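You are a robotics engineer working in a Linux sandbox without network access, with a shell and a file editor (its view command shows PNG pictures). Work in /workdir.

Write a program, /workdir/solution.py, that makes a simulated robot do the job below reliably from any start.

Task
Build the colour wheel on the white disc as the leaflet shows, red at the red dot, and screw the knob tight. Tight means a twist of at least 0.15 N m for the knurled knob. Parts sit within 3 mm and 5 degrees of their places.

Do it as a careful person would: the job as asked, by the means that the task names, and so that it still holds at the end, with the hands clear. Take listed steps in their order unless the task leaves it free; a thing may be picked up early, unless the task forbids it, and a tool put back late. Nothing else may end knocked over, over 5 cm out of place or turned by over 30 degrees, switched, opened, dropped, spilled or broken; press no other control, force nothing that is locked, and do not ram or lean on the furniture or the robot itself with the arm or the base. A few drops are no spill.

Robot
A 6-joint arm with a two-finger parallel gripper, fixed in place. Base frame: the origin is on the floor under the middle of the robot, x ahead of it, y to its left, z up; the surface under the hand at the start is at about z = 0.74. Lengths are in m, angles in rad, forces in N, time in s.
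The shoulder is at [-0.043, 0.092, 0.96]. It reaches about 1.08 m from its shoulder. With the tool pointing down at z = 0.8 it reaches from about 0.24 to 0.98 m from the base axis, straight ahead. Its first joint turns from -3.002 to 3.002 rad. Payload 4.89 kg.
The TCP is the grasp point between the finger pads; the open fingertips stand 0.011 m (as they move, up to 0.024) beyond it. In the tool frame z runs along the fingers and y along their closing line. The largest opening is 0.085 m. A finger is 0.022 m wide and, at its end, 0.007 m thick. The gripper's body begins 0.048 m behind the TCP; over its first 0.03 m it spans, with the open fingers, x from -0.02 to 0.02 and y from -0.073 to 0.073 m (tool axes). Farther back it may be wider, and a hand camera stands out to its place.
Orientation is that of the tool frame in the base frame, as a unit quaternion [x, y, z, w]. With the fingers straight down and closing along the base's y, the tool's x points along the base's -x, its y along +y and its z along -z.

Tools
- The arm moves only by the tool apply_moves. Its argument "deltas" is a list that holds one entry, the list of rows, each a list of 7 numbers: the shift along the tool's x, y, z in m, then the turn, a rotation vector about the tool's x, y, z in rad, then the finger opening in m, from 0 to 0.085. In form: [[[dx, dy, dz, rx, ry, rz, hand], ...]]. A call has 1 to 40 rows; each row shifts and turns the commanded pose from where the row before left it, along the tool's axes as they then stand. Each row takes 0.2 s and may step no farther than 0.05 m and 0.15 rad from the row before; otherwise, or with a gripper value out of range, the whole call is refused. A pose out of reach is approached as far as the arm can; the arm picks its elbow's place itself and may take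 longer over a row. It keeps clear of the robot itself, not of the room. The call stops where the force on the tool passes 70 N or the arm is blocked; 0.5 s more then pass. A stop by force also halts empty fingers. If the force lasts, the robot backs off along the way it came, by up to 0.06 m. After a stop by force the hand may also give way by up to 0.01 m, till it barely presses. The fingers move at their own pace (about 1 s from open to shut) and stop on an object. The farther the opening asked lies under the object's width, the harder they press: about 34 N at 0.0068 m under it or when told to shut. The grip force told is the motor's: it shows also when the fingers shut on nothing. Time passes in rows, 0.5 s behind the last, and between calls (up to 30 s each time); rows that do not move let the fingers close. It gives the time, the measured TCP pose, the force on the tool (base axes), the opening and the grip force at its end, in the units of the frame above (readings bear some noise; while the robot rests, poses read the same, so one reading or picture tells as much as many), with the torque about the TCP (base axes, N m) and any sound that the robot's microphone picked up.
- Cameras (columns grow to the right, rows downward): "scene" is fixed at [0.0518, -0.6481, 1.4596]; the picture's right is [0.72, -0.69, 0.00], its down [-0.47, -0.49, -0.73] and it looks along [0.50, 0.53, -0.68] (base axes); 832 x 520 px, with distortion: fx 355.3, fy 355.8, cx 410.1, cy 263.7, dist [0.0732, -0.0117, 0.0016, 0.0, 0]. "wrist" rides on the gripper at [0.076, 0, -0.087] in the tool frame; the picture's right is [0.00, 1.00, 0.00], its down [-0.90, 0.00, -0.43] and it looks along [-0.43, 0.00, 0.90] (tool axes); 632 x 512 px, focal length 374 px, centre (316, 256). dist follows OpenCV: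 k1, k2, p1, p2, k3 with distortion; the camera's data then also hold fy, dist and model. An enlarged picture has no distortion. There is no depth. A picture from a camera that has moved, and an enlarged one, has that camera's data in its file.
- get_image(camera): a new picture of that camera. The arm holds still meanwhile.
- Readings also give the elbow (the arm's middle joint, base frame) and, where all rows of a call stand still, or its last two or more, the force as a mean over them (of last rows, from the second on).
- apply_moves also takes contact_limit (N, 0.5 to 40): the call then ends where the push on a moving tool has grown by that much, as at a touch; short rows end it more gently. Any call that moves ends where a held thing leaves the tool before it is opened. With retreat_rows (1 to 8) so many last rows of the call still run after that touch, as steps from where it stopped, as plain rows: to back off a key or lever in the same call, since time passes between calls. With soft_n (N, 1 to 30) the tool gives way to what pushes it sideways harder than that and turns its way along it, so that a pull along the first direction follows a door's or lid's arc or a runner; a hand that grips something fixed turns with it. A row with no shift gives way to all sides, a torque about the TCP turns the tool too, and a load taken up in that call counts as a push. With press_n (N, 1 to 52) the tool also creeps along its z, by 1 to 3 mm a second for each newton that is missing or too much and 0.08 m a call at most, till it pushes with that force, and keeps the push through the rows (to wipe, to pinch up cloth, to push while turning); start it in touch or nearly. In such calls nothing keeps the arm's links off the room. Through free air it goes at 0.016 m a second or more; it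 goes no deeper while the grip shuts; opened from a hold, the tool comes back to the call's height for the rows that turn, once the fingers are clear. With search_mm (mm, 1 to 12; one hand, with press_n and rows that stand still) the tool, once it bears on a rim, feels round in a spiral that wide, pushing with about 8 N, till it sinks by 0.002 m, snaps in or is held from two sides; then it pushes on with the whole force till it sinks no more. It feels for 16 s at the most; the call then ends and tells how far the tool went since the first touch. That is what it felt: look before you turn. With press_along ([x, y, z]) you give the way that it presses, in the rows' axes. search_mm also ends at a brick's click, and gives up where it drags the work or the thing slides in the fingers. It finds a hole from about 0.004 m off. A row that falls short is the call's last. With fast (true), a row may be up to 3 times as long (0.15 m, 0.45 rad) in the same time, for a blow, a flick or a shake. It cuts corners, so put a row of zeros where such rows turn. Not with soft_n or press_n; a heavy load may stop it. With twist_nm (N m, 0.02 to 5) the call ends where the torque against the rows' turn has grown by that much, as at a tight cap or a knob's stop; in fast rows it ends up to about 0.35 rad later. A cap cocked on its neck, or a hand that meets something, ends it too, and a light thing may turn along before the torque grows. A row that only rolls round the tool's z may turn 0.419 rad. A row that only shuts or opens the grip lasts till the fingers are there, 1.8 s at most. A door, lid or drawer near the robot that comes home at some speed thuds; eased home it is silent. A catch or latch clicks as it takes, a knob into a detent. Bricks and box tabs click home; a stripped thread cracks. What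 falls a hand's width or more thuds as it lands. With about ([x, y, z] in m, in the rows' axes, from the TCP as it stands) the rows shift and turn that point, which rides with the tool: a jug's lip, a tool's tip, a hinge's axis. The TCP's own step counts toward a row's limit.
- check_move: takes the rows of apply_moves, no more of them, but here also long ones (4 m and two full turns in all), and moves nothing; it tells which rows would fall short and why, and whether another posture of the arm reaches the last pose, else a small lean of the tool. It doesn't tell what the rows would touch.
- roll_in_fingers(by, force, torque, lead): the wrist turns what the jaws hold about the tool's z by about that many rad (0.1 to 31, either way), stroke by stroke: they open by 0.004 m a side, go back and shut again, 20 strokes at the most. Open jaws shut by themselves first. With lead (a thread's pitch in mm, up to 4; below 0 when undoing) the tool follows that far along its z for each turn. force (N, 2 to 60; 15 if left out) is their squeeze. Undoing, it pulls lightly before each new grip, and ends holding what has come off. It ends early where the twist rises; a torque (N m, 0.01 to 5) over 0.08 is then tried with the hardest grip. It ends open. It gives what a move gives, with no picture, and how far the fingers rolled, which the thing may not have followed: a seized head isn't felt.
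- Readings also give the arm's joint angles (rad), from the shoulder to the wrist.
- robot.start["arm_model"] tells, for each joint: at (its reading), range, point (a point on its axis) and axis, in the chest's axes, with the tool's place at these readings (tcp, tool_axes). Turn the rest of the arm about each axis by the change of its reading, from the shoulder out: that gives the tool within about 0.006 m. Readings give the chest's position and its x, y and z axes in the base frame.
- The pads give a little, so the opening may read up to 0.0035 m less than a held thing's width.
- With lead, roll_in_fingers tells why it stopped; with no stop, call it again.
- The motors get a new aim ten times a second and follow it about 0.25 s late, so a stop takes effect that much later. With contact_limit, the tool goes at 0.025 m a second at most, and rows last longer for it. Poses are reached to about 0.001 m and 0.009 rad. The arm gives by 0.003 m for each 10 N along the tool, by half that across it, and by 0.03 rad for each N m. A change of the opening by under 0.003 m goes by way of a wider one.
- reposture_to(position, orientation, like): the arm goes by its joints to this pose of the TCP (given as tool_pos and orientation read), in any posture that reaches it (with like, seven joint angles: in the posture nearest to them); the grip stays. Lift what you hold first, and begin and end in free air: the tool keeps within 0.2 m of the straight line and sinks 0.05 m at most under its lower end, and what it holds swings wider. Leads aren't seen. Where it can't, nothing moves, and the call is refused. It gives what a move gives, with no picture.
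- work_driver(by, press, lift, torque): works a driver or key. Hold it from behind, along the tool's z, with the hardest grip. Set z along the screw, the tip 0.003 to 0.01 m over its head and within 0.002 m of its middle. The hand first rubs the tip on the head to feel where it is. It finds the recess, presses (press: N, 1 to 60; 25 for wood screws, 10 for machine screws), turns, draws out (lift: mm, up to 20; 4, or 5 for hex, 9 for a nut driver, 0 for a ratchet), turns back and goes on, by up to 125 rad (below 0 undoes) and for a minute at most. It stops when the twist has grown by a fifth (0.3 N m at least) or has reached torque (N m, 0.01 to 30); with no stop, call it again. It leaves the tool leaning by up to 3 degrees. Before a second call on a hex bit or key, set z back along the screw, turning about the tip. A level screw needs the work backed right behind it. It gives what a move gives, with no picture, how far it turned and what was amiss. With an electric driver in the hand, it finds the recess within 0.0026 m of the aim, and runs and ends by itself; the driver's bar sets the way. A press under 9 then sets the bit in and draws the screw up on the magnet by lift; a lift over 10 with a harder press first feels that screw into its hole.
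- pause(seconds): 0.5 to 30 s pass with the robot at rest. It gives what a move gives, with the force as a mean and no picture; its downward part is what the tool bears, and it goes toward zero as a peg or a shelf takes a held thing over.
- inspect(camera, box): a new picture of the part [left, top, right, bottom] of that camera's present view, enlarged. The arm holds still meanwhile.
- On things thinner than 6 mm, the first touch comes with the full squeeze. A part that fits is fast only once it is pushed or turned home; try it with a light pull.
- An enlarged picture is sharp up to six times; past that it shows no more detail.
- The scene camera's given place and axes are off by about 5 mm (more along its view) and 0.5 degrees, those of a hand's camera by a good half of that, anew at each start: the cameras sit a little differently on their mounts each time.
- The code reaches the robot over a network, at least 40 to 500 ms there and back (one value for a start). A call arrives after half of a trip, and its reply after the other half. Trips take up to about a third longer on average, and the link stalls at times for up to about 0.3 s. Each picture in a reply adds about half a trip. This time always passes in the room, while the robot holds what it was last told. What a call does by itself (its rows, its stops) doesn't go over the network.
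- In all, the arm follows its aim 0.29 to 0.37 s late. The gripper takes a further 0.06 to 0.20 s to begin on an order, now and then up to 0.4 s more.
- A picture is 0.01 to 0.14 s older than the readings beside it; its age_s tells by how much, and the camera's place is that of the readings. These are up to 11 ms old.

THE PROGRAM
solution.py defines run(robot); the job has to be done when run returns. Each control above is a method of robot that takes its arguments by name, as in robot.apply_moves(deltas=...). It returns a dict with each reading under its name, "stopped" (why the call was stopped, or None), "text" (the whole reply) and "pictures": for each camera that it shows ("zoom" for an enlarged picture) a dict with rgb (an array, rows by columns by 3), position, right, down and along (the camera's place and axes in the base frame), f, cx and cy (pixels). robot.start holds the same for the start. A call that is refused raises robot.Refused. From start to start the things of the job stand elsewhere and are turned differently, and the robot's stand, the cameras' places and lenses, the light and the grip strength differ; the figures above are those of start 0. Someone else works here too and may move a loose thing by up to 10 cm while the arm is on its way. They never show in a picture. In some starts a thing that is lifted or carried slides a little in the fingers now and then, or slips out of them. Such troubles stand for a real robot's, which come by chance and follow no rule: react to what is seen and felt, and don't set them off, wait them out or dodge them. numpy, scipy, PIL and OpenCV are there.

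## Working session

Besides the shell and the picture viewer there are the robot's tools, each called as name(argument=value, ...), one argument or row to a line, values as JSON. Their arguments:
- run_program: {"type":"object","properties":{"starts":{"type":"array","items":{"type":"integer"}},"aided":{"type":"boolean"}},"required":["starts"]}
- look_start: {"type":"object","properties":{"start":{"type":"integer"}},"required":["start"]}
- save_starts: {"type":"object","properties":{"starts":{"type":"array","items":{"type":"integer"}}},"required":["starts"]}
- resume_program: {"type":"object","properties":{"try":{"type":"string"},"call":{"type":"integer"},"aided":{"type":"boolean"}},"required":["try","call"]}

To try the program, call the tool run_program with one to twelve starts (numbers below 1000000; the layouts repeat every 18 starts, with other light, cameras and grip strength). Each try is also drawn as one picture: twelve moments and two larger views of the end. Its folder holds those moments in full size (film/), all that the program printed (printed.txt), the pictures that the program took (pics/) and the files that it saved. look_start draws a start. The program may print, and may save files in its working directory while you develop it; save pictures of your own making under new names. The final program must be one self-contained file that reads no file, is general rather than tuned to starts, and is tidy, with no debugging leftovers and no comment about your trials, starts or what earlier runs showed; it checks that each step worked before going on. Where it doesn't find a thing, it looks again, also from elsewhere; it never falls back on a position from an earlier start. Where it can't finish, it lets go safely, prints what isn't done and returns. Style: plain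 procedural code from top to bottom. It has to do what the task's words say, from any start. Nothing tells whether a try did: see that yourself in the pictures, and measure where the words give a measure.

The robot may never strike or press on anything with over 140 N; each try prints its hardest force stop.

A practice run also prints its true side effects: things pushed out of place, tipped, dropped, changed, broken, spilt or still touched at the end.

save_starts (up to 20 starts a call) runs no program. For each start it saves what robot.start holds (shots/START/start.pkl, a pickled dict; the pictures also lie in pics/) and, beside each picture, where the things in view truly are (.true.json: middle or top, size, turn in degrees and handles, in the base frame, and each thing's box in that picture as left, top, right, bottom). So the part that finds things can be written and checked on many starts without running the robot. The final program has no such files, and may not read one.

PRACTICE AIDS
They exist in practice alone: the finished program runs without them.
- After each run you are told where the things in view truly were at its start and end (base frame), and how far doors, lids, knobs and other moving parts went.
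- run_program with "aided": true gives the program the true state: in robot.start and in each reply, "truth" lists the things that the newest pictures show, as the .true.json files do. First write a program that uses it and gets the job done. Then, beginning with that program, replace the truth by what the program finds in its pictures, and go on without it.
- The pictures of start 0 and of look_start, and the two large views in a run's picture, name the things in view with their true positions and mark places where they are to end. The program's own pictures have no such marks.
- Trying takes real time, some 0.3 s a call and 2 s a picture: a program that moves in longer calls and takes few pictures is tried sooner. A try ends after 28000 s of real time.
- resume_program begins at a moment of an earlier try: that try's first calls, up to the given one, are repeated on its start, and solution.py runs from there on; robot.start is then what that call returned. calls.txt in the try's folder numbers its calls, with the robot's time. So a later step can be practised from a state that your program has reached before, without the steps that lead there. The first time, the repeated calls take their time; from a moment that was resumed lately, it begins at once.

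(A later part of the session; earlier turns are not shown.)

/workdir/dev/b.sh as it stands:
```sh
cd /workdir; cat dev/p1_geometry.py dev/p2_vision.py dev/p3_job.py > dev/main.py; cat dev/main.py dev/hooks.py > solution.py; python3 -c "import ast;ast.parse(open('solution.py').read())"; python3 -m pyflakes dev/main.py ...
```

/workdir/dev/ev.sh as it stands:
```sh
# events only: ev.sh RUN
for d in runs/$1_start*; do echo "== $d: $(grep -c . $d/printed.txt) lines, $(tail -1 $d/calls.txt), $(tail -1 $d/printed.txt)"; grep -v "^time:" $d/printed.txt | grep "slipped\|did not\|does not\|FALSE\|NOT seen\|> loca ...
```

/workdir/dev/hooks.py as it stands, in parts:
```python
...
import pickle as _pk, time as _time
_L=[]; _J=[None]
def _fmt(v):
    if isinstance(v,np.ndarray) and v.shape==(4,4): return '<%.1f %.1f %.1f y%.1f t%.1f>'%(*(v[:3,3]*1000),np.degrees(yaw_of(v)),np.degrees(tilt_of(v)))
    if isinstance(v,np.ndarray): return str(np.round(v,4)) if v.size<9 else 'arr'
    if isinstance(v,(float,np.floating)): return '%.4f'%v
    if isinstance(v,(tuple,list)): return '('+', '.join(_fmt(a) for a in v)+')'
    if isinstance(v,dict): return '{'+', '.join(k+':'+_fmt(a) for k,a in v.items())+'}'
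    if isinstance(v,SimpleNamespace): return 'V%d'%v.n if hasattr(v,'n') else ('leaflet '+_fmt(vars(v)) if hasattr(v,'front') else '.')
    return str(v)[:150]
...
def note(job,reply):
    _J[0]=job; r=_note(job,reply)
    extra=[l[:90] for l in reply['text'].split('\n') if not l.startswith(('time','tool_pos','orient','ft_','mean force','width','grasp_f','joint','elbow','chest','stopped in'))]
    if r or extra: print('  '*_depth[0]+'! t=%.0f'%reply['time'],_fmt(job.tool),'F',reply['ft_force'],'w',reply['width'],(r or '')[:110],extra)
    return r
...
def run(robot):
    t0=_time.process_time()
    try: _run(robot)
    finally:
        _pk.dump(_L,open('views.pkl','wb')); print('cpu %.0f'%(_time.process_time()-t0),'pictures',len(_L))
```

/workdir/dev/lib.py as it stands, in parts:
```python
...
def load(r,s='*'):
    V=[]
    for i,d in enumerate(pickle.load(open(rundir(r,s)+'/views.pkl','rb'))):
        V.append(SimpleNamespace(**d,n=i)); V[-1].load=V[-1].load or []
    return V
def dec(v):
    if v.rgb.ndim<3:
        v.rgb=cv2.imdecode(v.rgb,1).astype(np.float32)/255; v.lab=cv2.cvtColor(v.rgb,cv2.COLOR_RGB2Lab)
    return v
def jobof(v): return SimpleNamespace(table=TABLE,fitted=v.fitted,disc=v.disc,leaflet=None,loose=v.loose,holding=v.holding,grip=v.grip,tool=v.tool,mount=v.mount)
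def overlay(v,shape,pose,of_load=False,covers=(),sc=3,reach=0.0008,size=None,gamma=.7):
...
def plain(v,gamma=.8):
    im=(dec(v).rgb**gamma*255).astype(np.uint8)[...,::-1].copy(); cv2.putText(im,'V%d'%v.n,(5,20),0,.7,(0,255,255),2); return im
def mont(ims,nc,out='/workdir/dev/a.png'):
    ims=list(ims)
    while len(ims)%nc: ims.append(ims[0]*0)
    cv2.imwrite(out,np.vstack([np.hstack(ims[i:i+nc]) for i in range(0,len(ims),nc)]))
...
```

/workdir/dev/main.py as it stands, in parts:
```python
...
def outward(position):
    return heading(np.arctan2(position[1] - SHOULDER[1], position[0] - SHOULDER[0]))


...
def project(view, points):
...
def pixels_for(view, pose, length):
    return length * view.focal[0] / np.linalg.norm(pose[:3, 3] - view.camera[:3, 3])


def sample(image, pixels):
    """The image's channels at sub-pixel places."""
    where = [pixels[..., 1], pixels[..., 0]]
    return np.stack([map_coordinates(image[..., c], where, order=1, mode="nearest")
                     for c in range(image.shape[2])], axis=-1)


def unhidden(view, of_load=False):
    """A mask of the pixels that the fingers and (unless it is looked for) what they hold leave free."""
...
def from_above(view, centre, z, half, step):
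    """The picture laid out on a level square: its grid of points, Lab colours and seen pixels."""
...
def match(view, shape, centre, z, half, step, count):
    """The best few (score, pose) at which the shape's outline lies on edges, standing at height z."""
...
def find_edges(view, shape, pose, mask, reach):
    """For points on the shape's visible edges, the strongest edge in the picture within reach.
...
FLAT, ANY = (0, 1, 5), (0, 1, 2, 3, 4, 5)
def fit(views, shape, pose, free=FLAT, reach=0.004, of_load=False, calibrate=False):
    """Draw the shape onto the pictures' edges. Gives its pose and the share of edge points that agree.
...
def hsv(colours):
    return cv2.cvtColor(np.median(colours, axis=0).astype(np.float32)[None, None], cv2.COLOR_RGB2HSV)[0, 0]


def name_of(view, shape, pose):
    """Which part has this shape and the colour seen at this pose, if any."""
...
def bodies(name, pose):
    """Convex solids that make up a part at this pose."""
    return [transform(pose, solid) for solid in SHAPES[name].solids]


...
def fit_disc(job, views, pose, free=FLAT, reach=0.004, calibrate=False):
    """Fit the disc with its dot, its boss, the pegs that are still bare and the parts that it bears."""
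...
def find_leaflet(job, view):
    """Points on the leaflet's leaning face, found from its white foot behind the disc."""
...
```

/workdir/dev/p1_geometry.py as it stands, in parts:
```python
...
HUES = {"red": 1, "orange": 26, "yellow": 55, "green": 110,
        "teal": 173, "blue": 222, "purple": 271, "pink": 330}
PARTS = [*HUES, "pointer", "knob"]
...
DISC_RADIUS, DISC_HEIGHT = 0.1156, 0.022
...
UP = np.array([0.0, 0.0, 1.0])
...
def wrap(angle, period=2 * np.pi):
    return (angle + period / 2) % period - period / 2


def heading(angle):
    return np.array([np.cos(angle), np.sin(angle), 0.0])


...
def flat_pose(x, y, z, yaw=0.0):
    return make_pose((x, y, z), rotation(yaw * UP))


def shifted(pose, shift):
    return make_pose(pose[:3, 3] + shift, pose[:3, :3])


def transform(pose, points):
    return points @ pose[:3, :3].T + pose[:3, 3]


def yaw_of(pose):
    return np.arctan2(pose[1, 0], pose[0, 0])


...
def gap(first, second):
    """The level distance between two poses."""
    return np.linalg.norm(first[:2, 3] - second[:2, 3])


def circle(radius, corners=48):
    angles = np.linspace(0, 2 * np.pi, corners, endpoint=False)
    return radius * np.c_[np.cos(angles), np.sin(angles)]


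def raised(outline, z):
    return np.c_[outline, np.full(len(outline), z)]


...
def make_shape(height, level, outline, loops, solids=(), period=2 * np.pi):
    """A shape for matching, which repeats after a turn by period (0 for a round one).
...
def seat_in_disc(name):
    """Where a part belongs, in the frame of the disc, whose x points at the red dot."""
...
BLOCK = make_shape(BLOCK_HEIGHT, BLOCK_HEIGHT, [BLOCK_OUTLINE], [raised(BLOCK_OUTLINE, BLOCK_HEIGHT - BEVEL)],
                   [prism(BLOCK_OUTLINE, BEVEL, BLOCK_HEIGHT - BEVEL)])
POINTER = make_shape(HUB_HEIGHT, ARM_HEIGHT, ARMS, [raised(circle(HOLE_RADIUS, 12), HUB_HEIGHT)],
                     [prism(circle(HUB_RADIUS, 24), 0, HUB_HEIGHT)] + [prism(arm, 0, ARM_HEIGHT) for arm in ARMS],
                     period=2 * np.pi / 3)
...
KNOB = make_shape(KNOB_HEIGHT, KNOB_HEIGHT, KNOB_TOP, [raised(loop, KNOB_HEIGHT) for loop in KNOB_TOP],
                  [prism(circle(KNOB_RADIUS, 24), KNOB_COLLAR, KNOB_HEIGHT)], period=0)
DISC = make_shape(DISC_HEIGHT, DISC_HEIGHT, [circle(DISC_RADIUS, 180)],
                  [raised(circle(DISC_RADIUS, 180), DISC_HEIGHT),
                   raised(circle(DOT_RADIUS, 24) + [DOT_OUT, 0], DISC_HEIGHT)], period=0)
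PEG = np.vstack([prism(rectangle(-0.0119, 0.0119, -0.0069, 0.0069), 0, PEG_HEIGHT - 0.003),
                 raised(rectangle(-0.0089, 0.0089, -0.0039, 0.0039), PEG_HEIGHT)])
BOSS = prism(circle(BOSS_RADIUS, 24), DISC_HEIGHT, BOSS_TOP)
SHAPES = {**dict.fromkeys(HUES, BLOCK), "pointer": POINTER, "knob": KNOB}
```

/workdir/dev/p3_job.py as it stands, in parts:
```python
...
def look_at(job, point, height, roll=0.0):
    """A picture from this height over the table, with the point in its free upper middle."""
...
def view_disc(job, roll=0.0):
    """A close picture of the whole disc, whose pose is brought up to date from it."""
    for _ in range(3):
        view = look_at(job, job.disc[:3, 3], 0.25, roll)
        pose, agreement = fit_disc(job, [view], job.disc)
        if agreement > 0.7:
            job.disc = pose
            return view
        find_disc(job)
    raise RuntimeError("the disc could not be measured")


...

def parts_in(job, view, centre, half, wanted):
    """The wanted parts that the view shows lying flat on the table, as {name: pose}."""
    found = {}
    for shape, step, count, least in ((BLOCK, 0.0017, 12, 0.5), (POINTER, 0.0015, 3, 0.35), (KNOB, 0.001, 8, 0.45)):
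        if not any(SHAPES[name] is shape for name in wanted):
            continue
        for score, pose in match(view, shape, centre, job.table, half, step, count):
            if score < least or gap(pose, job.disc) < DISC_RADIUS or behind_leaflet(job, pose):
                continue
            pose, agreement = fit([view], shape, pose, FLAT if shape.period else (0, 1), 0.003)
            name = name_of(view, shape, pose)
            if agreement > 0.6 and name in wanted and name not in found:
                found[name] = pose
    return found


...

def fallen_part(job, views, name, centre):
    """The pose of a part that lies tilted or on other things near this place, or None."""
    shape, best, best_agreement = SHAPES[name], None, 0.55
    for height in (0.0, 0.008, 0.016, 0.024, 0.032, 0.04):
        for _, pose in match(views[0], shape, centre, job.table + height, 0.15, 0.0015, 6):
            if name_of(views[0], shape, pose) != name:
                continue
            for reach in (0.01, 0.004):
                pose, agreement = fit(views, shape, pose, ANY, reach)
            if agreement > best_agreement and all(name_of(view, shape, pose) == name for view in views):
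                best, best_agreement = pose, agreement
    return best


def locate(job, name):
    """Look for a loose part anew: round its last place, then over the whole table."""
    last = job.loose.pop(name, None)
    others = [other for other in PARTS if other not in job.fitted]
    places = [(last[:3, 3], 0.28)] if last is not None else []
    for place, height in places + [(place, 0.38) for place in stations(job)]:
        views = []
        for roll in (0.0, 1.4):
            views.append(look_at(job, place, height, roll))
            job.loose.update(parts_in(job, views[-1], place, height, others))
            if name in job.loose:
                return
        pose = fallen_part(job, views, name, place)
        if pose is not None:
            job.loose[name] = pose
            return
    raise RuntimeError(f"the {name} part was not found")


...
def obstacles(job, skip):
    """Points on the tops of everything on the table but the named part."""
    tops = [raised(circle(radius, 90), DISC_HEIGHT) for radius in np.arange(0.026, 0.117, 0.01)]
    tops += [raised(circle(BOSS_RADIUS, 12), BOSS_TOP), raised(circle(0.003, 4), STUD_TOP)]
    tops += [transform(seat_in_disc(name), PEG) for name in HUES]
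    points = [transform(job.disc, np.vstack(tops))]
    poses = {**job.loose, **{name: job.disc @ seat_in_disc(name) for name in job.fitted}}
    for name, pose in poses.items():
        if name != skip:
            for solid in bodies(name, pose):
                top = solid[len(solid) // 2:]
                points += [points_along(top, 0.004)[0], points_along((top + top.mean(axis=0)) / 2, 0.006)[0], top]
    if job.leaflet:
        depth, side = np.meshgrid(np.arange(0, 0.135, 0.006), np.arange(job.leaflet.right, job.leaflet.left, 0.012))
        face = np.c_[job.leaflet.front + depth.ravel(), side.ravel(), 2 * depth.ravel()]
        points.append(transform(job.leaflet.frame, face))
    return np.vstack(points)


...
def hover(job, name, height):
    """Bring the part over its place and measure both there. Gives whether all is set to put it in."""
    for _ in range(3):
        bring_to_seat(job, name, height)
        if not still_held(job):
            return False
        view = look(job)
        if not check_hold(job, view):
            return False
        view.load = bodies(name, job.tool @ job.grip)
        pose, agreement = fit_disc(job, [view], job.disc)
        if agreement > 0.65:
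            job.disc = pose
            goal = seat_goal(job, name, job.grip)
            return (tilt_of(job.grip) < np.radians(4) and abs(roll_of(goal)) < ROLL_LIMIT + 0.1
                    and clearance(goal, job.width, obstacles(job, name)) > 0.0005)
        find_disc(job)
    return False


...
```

View /workdir/dev/a.png

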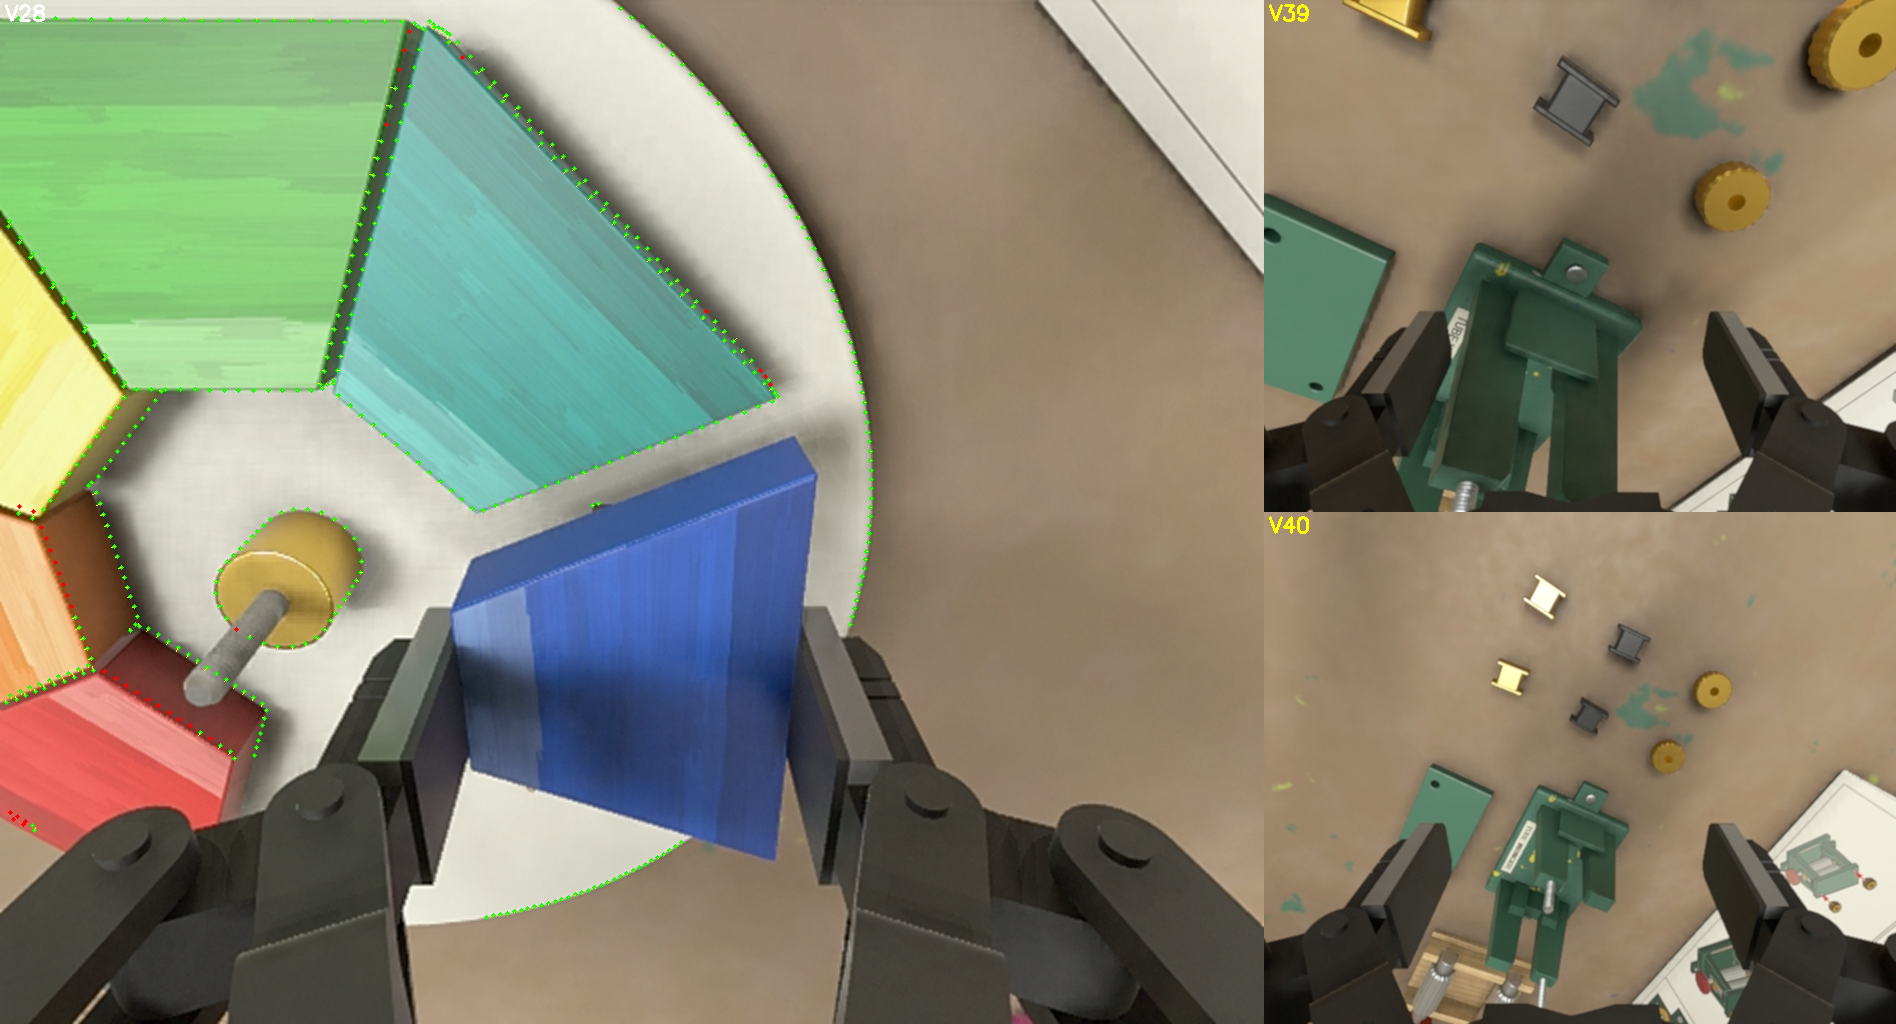

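```bash
cd /workdir && cat >> dev/lib.py <<'EOF'
def discshape(job):
    loops, solids = list(DISC.loops), [BOSS] * ("pointer" not in job.fitted)
    solids += [transform(seat_in_disc(name), PEG) for name in HUES if name not in job.fitted]
    for name, place in job.fitted.items():
        loops += [transform(place, loop) for loop in SHAPES[name].loops]
        solids += bodies(name, place)
    return make_shape(DISC_HEIGHT, DISC_HEIGHT, [], loops, solids)
def resid(v,shape,P,reach=.0006,of_load=False,sc=1.5):
    pts,n,t,ok=find_edges(v,shape,P,unhidden(v,of_load),reach); px=project(v,transform(P,pts))
    im=cv2.resize(plain(v),None,fx=sc,fy=sc)
    for a,b,o in zip(px,t,ok):
        f=lambda p:tuple(((p+.5)*sc-.5).round().astype(int).tolist())
        if o: cv2.line(im,f(a),f(a+(b-a)*10),(0,0,0),1)
        cv2.circle(im,f(a),2,(0,255,0) if o and np.linalg.norm(a-b)<max(.8,pixels_for(v,P,.0005)) else (0,0,255),-1)
    return im
EOF
python3 - <<'EOF'
exec(open('/workdir/dev/lib.py').read())
ims=[]
for s,i in ((5,28),(6,33)):
    V=load(17,s); v=dec(V[i]); j=jobof(v)
    P,ag=fit_disc(j,[v],v.disc); print(ag, pixels_for(v,P,.0005))
    P2,ag=fit_disc(j,[v],v.disc,ANY); d=np.linalg.inv(P)@P2; print(ag,d[:3,3]*1000,np.degrees(Rotation.from_matrix(d[:3,:3]).as_rotvec()))
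    ims.append(resid(v,discshape(j),P))
mont(ims,2)
EOF
```

```text
0.6051188299817185 0.9902728194432859
0.7652495378927912 [ 0.01312421 -0.10473773  0.91260749] [-0.40322493 -0.04849027  0.26941265]
0.6915077989601387 0.9959548757596146
0.7495652173913043 [-0.07181371  0.10931683  0.58888064] [-0.39253679  0.23997214 -0.65446128]
```

View /workdir/dev/a.png

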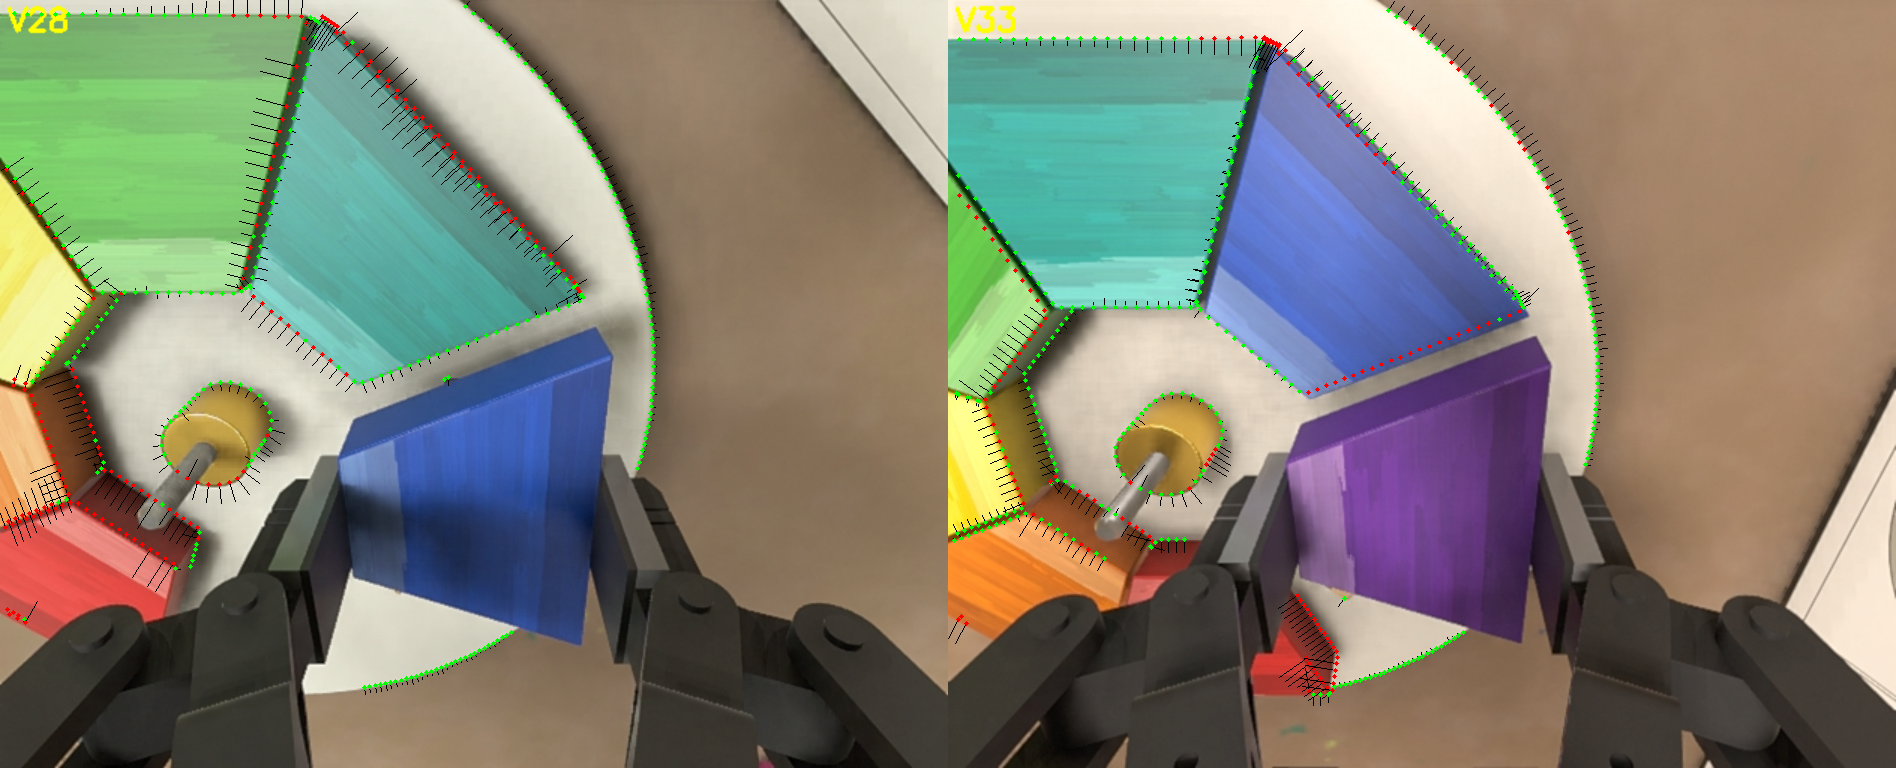

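```bash
cd /workdir && python3 - <<'EOF'
exec(open('/workdir/dev/lib.py').read())
import json,re
# layout statistics
mx=[];ot=[]
for s in range(18):
    T=json.load(open(glob.glob(f'shots/{s}/pics/*scene*.true.json')[0]))
    T=T if isinstance(T,list) else T.get('things',T)
    if s==0: print(T[0]); print([ (t['name'],t.get('size')) for t in T if 'block' not in t['name'] or 'colour' not in t['name']])
    d={t['name']:np.array(t.get('middle',t.get('top'))) for t in T}
    if 'wheel disc' not in d: continue
    c=d['wheel disc']
    mine=[k for k in d if 'colour' in k or 'pointer' in k or 'knurled knob' in k]
    oth=[(round(np.linalg.norm((d[k]-c)[:2]),2),k) for k in d if k not in mine and k!='wheel disc' and k!='leaflet']
    print(s,np.round(c[:2],2),'max own %.2f'%max(np.linalg.norm((d[k]-c)[:2]) for k in mine),sorted(oth)[:2])
EOF
```

```text
{'name': 'wheel disc', 'centre': [0.7, 0.375, 0.773], 'size': [0.232, 0.232, 0.066], 'yaw': -45.0, 'tilt': 0, 'foot_top_z': [0.74, 0.806], 'box': [316, 168, 379, 206]}
[('wheel disc', [0.232, 0.232, 0.066]), ('three-armed pointer', [0.09, 0.078, 0.014]), ('knurled knob', [0.028, 0.028, 0.016])]Traceback (most recent call last):
  File "<stdin>", line 14, in <module>
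IndexError: too many indices for array: array is 0-dimensional, but 1 were indexed
```

```bash
cd /workdir && python3 - <<'EOF'
exec(open('/workdir/dev/lib.py').read())
rng=np.random.default_rng(0)
good=[];bad=[]
for s in (3,5,6,8):
    V=load(17,s)
    for v in V[8::2]:
        if v.disc is None or gap(v.tool,v.disc)>0.1 : continue
        dec(v); j=jobof(v)
        good.append((bool(v.holding),fit_disc(j,[v],v.disc)[1]))
        for k in range(2):
            d=rng.uniform(.006,.05); P=shifted(v.disc,d*heading(rng.uniform(0,7)))@flat_pose(0,0,0,rng.normal()*.05)
            Q,ag=fit_disc(j,[v],P)
            if gap(Q,v.disc)>.0015 or abs(wrap(yaw_of(Q)-yaw_of(v.disc)))>.02: bad.append((round(ag,2),round(gap(Q,v.disc)*1000,1),round(np.degrees(wrap(yaw_of(Q)-yaw_of(v.disc))),1)))
print(np.sort([round(a,2) for h,a in good if h])[:10],np.sort([round(a,2) for h,a in good if not h])[:10]); print(sorted(bad)[::-1][:10],len(bad))
EOF
```

```text
[0.61 0.65 0.65 0.68 0.72 0.73 0.74 0.78 0.81 0.81] [0.66 0.82 0.83 0.84 0.86 0.88 0.89 0.89 0.9  0.9 ]
[(0.32, np.float64(5.0), np.float64(0.3)), (0.3, np.float64(4.9), np.float64(-2.1)), (0.23, np.float64(18.4), np.float64(2.5)), (0.21, np.float64(31.6), np.float64(2.2)), (0.2, np.float64(30.7), np.float64(-6.2)), (0.2, np.float64(10.5), np.float64(-0.1)), (0.18, np.float64(13.9), np.float64(0.4)), (0.18, np.float64(11.1), np.float64(0.0)), (0.17, np.float64(12.3), np.float64(1.2)), (0.16, np.float64(48.5), np.float64(0.5))] 86
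```

```bash
cd /workdir && python3 - <<'EOF'
exec(open('/workdir/dev/lib.py').read())
import json,re
m=[]
for s in range(78):
    T=json.load(open(glob.glob(f'shots/{s}/pics/*scene*.true.json')[0]))
    T=T if isinstance(T,list) else T.get('things',T)
    d={t['name']:np.array(t['centre']) for t in T if 'centre' in t}
    if 'wheel disc' not in d: print(s,'no disc'); continue
    c=d['wheel disc']
    mine=[k for k in d if 'colour' in k or 'pointer' in k or 'knurled knob' in k]
    oth=[(round(np.linalg.norm((d[k]-c)[:2]),2),k) for k in d if k not in mine and k!='wheel disc' and k!='leaflet']
    m.append(max(np.linalg.norm((d[k]-c)[:2]) for k in mine))
    if s<18: print(s,np.round(c[:2],2),'max own %.2f'%m[-1],len(mine),sorted(oth)[:2])
print(max(m))
EOF
```

```text
0 [0.7  0.38] max own 0.36 10 []
1 [0.33 0.66] max own 0.35 10 [(np.float64(0.48), 'pressure block'), (np.float64(0.5), 'brass spacer')]
2 [0.65 0.4 ] max own 0.35 10 []
3 [0.78 0.48] max own 0.37 10 []
4 [0.66 0.34] max own 0.34 10 []
5 [0.75 0.34] max own 0.37 10 []
6 [0.79 0.38] max own 0.35 10 []
7 [0.74 0.34] max own 0.33 10 []
8 [ 0.68 -0.22] max own 0.32 10 []
9 [0.3  0.79] max own 0.37 10 []
10 [0.78 0.48] max own 0.34 10 []
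11 [ 0.69 -0.18] max own 0.35 10 []
12 [0.35 0.72] max own 0.35 10 []
13 [ 0.66 -0.13] max own 0.34 10 [(np.float64(0.42), 'thumb nut'), (np.float64(0.44), 'brass spacer')]
14 [ 0.66 -0.2 ] max own 0.31 10 [(np.float64(0.42), 'brass spacer')]
15 [0.68 0.44] max own 0.37 10 []
16 [0.74 0.3 ] max own 0.36 10 []
17 [0.68 0.37] max own 0.38 10 [(np.float64(0.46), 'brass spacer')]
0.3762884531845217
```

```bash
cd /workdir && cat > dev/t5.py <<'EOF'
exec(open('/workdir/dev/lib.py').read())
import collections
R=collections.defaultdict(list)
for run in sys.argv[1:]:
  for d in sorted(glob.glob('/workdir/runs/%03d_start*'%int(run))):
    s=d.split('start')[1]; V=load(run,s)
    for v in V[5:]:
        h=v.camera[2,3]-.74
        if h<.27 or v.holding or v.disc is None: continue
        dec(v); 
        ax=v.camera[:3,:3]@np.array([0,-.1,1]); c=v.camera[:3,3]-ax*h/ax[2]
        for shape, step, count, least in ((BLOCK, 0.0017, 12, 0.5), (POINTER, 0.0015, 3, 0.35), (KNOB, 0.001, 8, 0.45)):
            for score,pose in match(v,shape,c,.74,h,step,count):
                if score<least or gap(pose,v.disc)<DISC_RADIUS: continue
                pose,ag=fit([v],shape,pose,FLAT if shape.period else (0,1),.003)
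                n=name_of(v,shape,pose)
                if n and ag>.5:
                    col=hsv(sample(v.rgb,project(v,transform(pose,raised(circle(.008,16),shape.height)))))
                    ring=hsv(sample(v.rgb,project(v,transform(pose,raised(circle(.03,16),0)))))
                    R[s].append((v.n,n,pose,score,ag,col,ring))
    # truth = place where it was finally picked
    for v_n,n,pose,score,ag,col,ring in R[s]:
        seen=[w.loose[n] for w in V if n in w.loose and not w.holding and gap(w.tool,w.loose[n])<.02]
        ok=any(gap(p,pose)<.012 for p in seen)
        R['all'].append((ok,'block' if n in HUES else n,round(score,2),round(ag,2),round(float(col[1]),2),round(float(col[2]/ring[2]),2),round(gap(pose,V[v_n].disc),2),s,v_n,n))
for kind in ('block','pointer','knob'):
    A=[r for r in R['all'] if r[1]==kind]
    T=[r for r in A if r[0]]
    print(kind,'true',len(T),'ag',np.percentile([r[3] for r in T],[0,5,25,50]),'sat',np.percentile([r[4] for r in T],[0,50,100]),'ratio',np.percentile([r[5] for r in T],[0,50,100]))
    for r in A:
        if not r[0]: print('   false',*r[2:])
EOF
time python3 dev/t5.py 12 17
```

```text
Traceback (most recent call last):
  File "/workdir/dev/t5.py", line 25, in <module>
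    R['all'].append((ok,'block' if n in HUES else n,round(score,2),round(ag,2),round(float(col[1]),2),round(float(col[2]/ring[2]),2),round(gap(pose,V[v_n].disc),2),s,v_n,n))
                                                                                                                                                    ~^^^^^
IndexError: list index out of range

real	0m52.914s
user	0m48.925s
sys	0m4.635s
```

```bash
cd /workdir && sed -i "s/V=load(run,s)$/V=load(run,s); R[s]=[]/" dev/t5.py && time python3 dev/t5.py 12 17
```

```text
block true 218 ag [0.69 0.83 0.94 0.97] sat [0.43 0.64 0.92] ratio [1.02 1.56 2.41]
   false 0.81 0.92 0.53 1.71 0.22 3 6 pink
   false 0.55 0.53 0.15 1.04 0.23 3 7 yellow
   false 0.8 0.97 0.48 1.68 0.22 3 8 pink
   false 0.81 0.97 0.5 1.51 0.22 3 23 pink
   false 0.83 0.96 0.52 1.31 0.19 3 89 purple
   false 0.5 1.0 0.57 2.19 0.21 4 5 orange
   false 0.56 0.94 0.61 2.23 0.2 6 5 red
   false 0.53 0.98 0.81 2.09 0.24 6 10 orange
pointer true 21 ag [0.76 0.77 0.84 0.91] sat [0.02 0.06 0.12] ratio [0.48 0.69 0.87]
   false 0.35 0.75 0.02 0.56 0.21 0 5 pointer
   false 0.36 0.72 0.21 0.59 0.25 1 5 pointer
   false 0.37 0.62 0.09 0.56 0.24 2 7 pointer
   false 0.38 0.83 0.08 0.7 0.28 3 5 pointer
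   false 0.59 0.94 0.08 0.7 0.28 3 8 pointer
   false 0.55 0.93 0.09 0.52 0.28 3 9 pointer
   false 0.36 0.6 0.16 0.6 0.25 4 7 pointer
   false 0.38 0.72 0.13 0.6 0.28 7 7 pointer
knob true 40 ag [0.55   0.629  0.7775 0.86  ] sat [0.    0.045 0.15 ] ratio [0.84 1.35 1.88]
   false 0.68 0.61 0.17 1.21 0.28 1 5 knob
   false 0.55 0.52 0.36 0.67 0.53 1 6 knob
   false 0.54 0.67 0.17 1.19 0.25 1 7 knob
   false 0.47 0.57 0.17 1.09 0.28 1 9 knob
   false 0.51 0.73 0.09 1.1 0.27 2 7 knob
   false 0.84 0.79 0.0 1.57 0.21 3 5 knob
   false 0.64 0.67 0.14 1.16 0.25 3 7 knob
   false 0.84 0.91 0.08 1.21 0.21 3 8 knob
   false 0.74 0.74 0.11 0.93 0.21 3 9 knob
   false 0.62 0.7 0.14 1.13 0.25 3 7 knob
   false 0.5 0.67 0.13 1.07 0.28 4 7 knob
   false 0.54 0.7 0.12 1.2 0.28 5 7 knob
   false 0.51 0.59 0.34 0.88 0.55 6 11 knob
   false 0.47 0.72 0.11 1.01 0.33 7 5 knob
   false 0.51 0.79 0.12 1.07 0.31 7 7 knob
   false 0.67 0.65 0.1 1.27 0.28 8 5 knob
   false 0.65 0.71 0.1 1.08 0.26 8 7 knob
   false 0.6 0.59 0.09 1.09 0.28 8 45 knob
real	1m37.512s
user	1m31.326s
sys	0m7.171s
```

```bash
cd /workdir && cat > dev/t6.py <<'EOF'
exec(open('/workdir/dev/lib.py').read())
ims=[]
for run,s,i,want in ((12,1,5,'knob'),(12,1,7,'knob'),(12,2,7,'knob'),(17,4,7,'knob'),(17,7,5,'knob'),(17,8,5,'knob'),(12,0,5,'pointer'),(12,1,5,'pointer'),(17,4,7,'pointer'),(17,7,7,'pointer')):
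    V=load(run,s); v=dec(V[i]); h=v.camera[2,3]-.74
    ax=v.camera[:3,:3]@np.array([0,-.1,1]); c=v.camera[:3,3]-ax*h/ax[2]
    shape,step,count,least=(POINTER, 0.0015, 3, 0.35) if want=='pointer' else (KNOB, 0.001, 8, 0.45)
    for score,pose in match(v,shape,c,.74,h,step,count):
        if score<least or gap(pose,v.disc)<DISC_RADIUS: continue
        pose,ag=fit([v],shape,pose,FLAT if shape.period else (0,1),.003)
        if name_of(v,shape,pose) and ag>.5:
            im=overlay(v,shape,pose,sc=3,size=(250,250)); cv2.putText(im,'%d %.2f %.2f'%(s,score,ag),(5,240),0,.7,(0,255,255),2); ims.append(im)
mont(ims,6)
EOF
python3 dev/t6.py
```

```text
(no output)
```

View /workdir/dev/a.png

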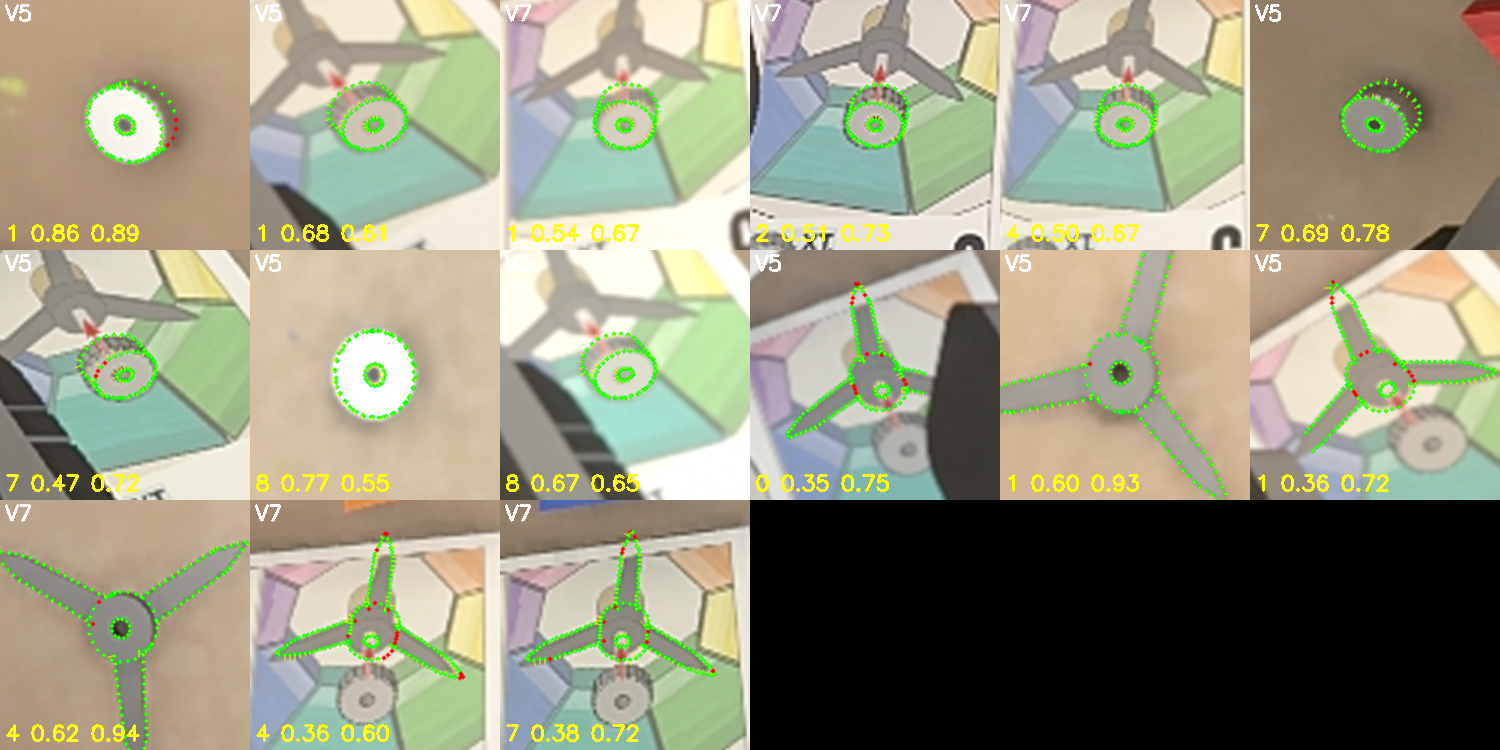

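```bash
cd /workdir && cat > dev/t7.py <<'EOF'
exec(open('/workdir/dev/lib.py').read())
import re
ims=[]
for run in sys.argv[1:]:
  for d in sorted(glob.glob('/workdir/runs/%03d_start*'%int(run))):
    s=d.split('start')[1]; V=load(run,s)
    v=dec(next(v for v in V if v.camera[2,3]>1.14))
    T=[t for w in V if w.truth for t in w.truth if t['name']=='leaflet']
    if not T:
        import json
        T=[t for f in glob.glob(d+'/pics/*.true.json') for t in json.load(open(f)) if t['name']=='leaflet']
    L=find_leaflet(jobof(v),v)
    out=''
    if T and L:
        t=T[0]; c=transform(np.linalg.inv(L.frame),np.array(t['centre'])); out='true front %.3f left %.3f right %.3f dyaw %.1f'%(c[0]-t['size'][1]/2,c[1]+.21,c[1]-.21,np.degrees(wrap(yaw_of(L.frame)-np.radians(t['yaw']+90))))
    print(s,L and 'front %.3f left %.3f right %.3f yaw %.0f'%(L.front,L.left,L.right,np.degrees(yaw_of(L.frame))),out)
    im=plain(v)
    if L:
        p=project(v,transform(L.frame,np.array([[L.front,L.left,0],[L.front,L.right,0]]))).astype(int); cv2.line(im,tuple(p[0].tolist()),tuple(p[1].tolist()),(0,0,255),2)
    ims.append(cv2.resize(im,None,fx=.6,fy=.6))
mont(ims[:20],4)
EOF
python3 dev/t7.py 12 17
```

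```text
0 front 0.149 left 0.141 right -0.319 yaw 43 true front 0.144 left 0.140 right -0.280 dyaw -0.7
1 front 0.156 left 0.217 right -0.250 yaw 95 true front 0.152 left 0.207 right -0.213 dyaw -1.5
2 front 0.151 left 0.228 right -0.238 yaw 44 true front 0.145 left 0.211 right -0.209 dyaw -1.0
3 front 0.147 left 0.121 right -0.255 yaw 44 true front 0.143 left 0.196 right -0.224 dyaw -1.0
3 front 0.148 left 0.123 right -0.256 yaw 44 true front 0.143 left 0.196 right -0.224 dyaw -0.8
4 front 0.159 left 0.242 right -0.215 yaw 42 true front 0.162 left 0.229 right -0.191 dyaw -4.3
5 front 0.160 left 0.250 right -0.210 yaw 41 true front 0.161 left 0.235 right -0.185 dyaw -4.2
6 front 0.212 left 0.090 right -0.214 yaw 37 true front 0.211 left 0.227 right -0.193 dyaw -7.6
7 front 0.168 left 0.282 right -0.176 yaw 40 true front 0.170 left 0.263 right -0.157 dyaw -5.1
8 front 0.146 left 0.230 right -0.230 yaw -3 true front 0.148 left 0.218 right -0.202 dyaw -3.4
```

View /workdir/dev/a.png

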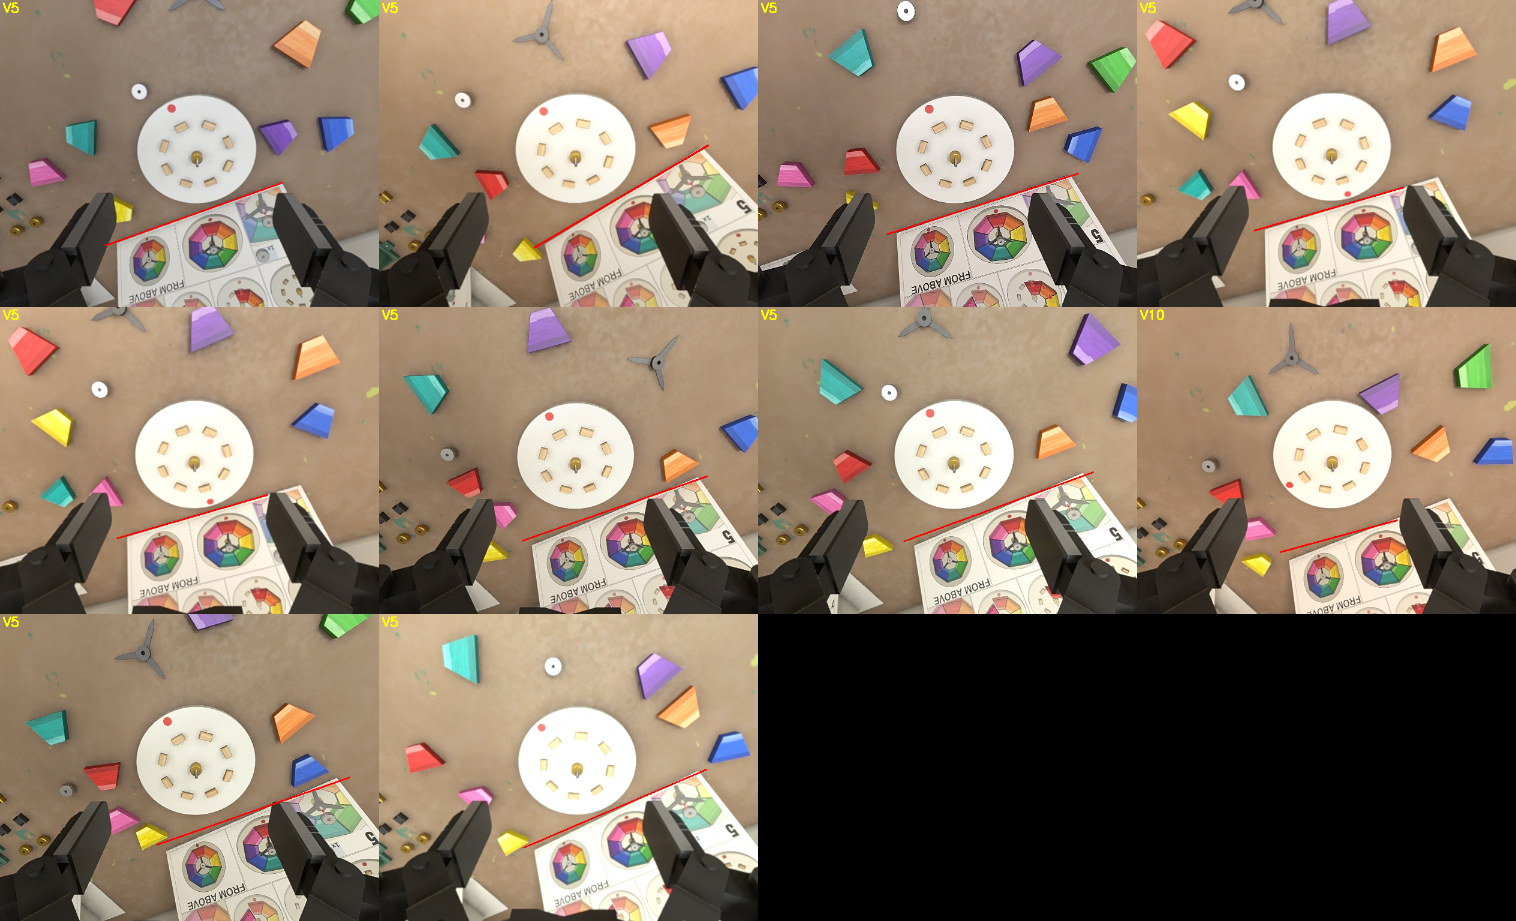

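```bash
cd /workdir && python3 - <<'EOF'
s=open('dev/p3_job.py').read()
a=s.index('def parts_in(job'); b=s.index('def fallen_part(job')
new='''def parts_in(job, views, centre, half):
    """The parts not yet fitted that the views show lying flat on the table, as {name: pose}."""
    wanted, found = [name for name in PARTS if name not in job.fitted], []
    for shape, step, count, least in ((BLOCK, 0.0017, 12, 0.5), (POINTER, 0.0015, 3, 0.35), (KNOB, 0.001, 8, 0.45)):
        for view in views * any(SHAPES[name] is shape for name in wanted):
            for score, pose in match(view, shape, centre, job.table, half, step, count):
                if score > least and gap(pose, job.disc) > DISC_RADIUS and in_work_area(job, pose):
                    pose, agreement = fit([view], shape, pose, FLAT if shape.period else (0, 1), 0.003)
                    name = name_of(view, shape, pose)
                    if agreement > 0.6 and name in wanted:
                        found.append((score + agreement, name, pose))
    return {name: pose for _, name, pose in sorted(found, key=lambda candidate: candidate[0])}


def find_leaflet(job, views):
    """Where the leaflet stands, found from its white foot: a frame at the foot's middle, and its width."""
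    votes = 0
    for view in views:
        grid, lab, seen = from_above(view, job.disc[:3, 3], job.table, 0.45, 0.003)
        radius = np.linalg.norm(grid - job.disc[:3, 3], axis=-1)
        table = np.median(lab[(seen > 0) & (radius > 0.14) & (radius < 0.35)], axis=0)
        white = (lab[..., 0] > table[0] + 8) & (np.hypot(lab[..., 1], lab[..., 2]) < 0.75 * np.hypot(*table[1:]))
        votes += np.where(white, 1, -1) * (seen > 0) * (radius > DISC_RADIUS + 0.018)
    _, labels, stats, _ = cv2.connectedComponentsWithStats((votes > 0).astype(np.uint8))
    large = (votes > 0) & (stats[labels, cv2.CC_STAT_AREA] > 400)
    if not large.any():
        raise RuntimeError("the leaflet was not found")
    paper = grid[labels == labels[large][radius[large].argmin()]] - job.disc[:3, 3]
    back = max(np.radians(np.arange(360)), key=lambda angle: np.percentile(paper @ heading(angle), 0.5))
    depth, side = paper @ heading(back), paper @ heading(back + np.pi / 2)
    side = side[depth < depth.min() + 0.03]
    foot = job.disc[:3, 3] + depth.min() * heading(back) + (side.min() + side.max()) / 2 * heading(back + np.pi / 2)
    return SimpleNamespace(frame=flat_pose(*foot, back), width=np.ptp(side))


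def in_work_area(job, pose):
    """Whether a pose is near the disc, and not just a drawing on the leaflet."""
    depth, side, _ = transform(np.linalg.inv(job.leaflet.frame), pose[:3, 3])
    return gap(pose, job.disc) < 0.5 and (depth < 0 or abs(side) > job.leaflet.width / 2 + depth)


def stations(job):
    """Places round the disc from which to look over the table."""
    ahead = outward(job.disc[:3, 3])
    return [job.disc[:3, 3] + forward * ahead + side * np.cross(UP, ahead)
            for forward, side in ((-0.06, 0), (-0.06, 0.25), (-0.25, 0.15), (-0.25, -0.15), (0, -0.25), (0.1, -0.3))]


def survey(job):
    """Note where the leaflet stands and where the parts lie."""
    views = [look_at(job, place, 0.42) for place in stations(job)]
    job.leaflet = find_leaflet(job, views)
    job.loose = parts_in(job, views, job.disc[:3, 3], 0.5)
    job.area = cv2.convexHull(np.float32([pose[:2, 3] for pose in [job.disc, *job.loose.values()]]))


'''
s=s[:a]+new+s[b:]
s=s.replace('''    others = [other for other in PARTS if other not in job.fitted]
''','').replace("parts_in(job, views[-1], place, height, others)","parts_in(job, views[-1:], place, height)")
s=s.replace('''    if job.leaflet:
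        depth, side = np.meshgrid(np.arange(0, 0.135, 0.006), np.arange(job.leaflet.right, job.leaflet.left, 0.012))
        face = np.c_[job.leaflet.front + depth.ravel(), side.ravel(), 2 * depth.ravel()]
        points.append(transform(job.leaflet.frame, face))
    return np.vstack(points)
''','''    depth, side = np.meshgrid(np.arange(0, 0.135, 0.006), np.linspace(-0.5, 0.5, 40) * job.leaflet.width)
    points.append(transform(job.leaflet.frame, np.c_[depth.ravel(), side.ravel(), 2 * depth.ravel()]))
    return np.vstack(points)
''')
s=s.replace('''        if agreement > 0.7:
            job.disc = pose
            return view''','''        if agreement > 0.55:
            job.disc = pose
            return view''').replace('''        if agreement > 0.65:
            job.disc = pose
            goal''','''        if agreement > 0.48:
            job.disc = pose
            goal''')
open('dev/p3_job.py','w').write(s)
h=open('dev/hooks.py').read()
h=h.replace("hasattr(v,'front')","hasattr(v,'frame')")
h=h.replace("_L=[]; _J=[None]","_L=[]; _J=[None]\nimport builtins as _b\n_LOG=[]\ndef print(*a): _LOG.append(' '.join(map(str,a)))")
h=h.replace("print('cpu %.0f'%(_time.process_time()-t0),'pictures',len(_L))","print('cpu %.0f'%(_time.process_time()-t0),'pictures',len(_L)); open('log.txt','w').write('\\n'.join(_LOG)+'\\n'); _b.print([l for l in _LOG if l.startswith(('stopped','the wheel'))])")
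h=h.replace("for l in reply['text'].split('\\n') if not l.startswith(('time',","for l in reply['text'].split('\\n') if not l.startswith(('time',")
open('dev/hooks.py','w').write(h)
EOF
grep -n "extra" dev/hooks.py | cut -c1-250; sed -i 's/printed.txt/log.txt/g' dev/ev.sh; sh dev/b.sh
cat > dev/t7.py <<'EOF'
exec(open('/workdir/dev/lib.py').read())
for run in sys.argv[1:]:
  for d in sorted(glob.glob('/workdir/runs/%03d_start*'%int(run))):
    s=d.split('start')[1]; V=load(run,s)
    vs=[dec(v) for v in V if v.camera[2,3]>1.14][:6]
    T=[t for w in V if w.truth for t in w.truth if t['name']=='leaflet']
    j=jobof(vs[0]); L=j.leaflet=find_leaflet(j,vs); t=T[0]
    c=transform(np.linalg.inv(L.frame),np.array(t['centre']))
    t0=time.time(); P=parts_in(j,vs,j.disc[:3,3],.5)
    print(s,len(vs),'width %.3f'%L.width,'true front %.3f side %.3f dyaw %.1f'%(c[0]-t['size'][1]/2,c[1],np.degrees(wrap(yaw_of(L.frame)-np.radians(t['yaw']+90)))),t['size'],len(P),[n for n in PARTS if n not in P],np.round(P['knob'][:2,3],3) if 'knob' in P else '','%.0fs'%(time.time()-t0))
EOF
python3 dev/t7.py 12 17
```

```text
33:    extra=[l[:90] for l in reply['text'].split('\n') if not l.startswith(('time','tool_pos','orient','ft_','mean force','width','grasp_f','joint','elbow','chest','stopped in'))]
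34:    if r or extra: print('  '*_depth[0]+'! t=%.0f'%reply['time'],_fmt(job.tool),'F',reply['ft_force'],'w',reply['width'],(r or '')[:110],extra)
0 4 width 0.430 true front -0.001 side 0.007 dyaw -1.0 [0.42, 0.193, 0.265] 10 [] [0.618 0.239] 9s
1 5 width 0.442 true front -0.006 side 0.012 dyaw 0.0 [0.42, 0.193, 0.265] 10 [] [0.44  0.462] 10s
2 4 width 0.429 true front -0.005 side 0.005 dyaw 0.0 [0.42, 0.193, 0.265] 10 [] [0.45  0.232] 8s
3 5 width 0.424 true front -0.002 side 0.005 dyaw -1.0 [0.42, 0.193, 0.265] 10 [] [0.724 0.273] 11s
3 5 width 0.424 true front -0.002 side 0.005 dyaw -1.0 [0.42, 0.193, 0.265] 10 [] [0.724 0.272] 11s
4 4 width 0.435 true front -0.003 side 0.009 dyaw -1.0 [0.42, 0.193, 0.265] 10 [] [0.729 0.09 ] 9s
5 5 width 0.437 true front -0.005 side 0.010 dyaw 0.0 [0.42, 0.193, 0.265] 10 [] [0.652 0.198] 11s
6 2 width 0.311 true front -0.004 side 0.070 dyaw -1.0 [0.42, 0.193, 0.265] 10 [] [0.817 0.13 ] 5s
7 4 width 0.435 true front -0.005 side 0.007 dyaw 0.0 [0.42, 0.193, 0.265] 10 [] [0.864 0.093] 9s
8 5 width 0.438 true front -0.005 side 0.012 dyaw 0.0 [0.42, 0.193, 0.265] 10 [] [ 0.509 -0.162] 11s
```

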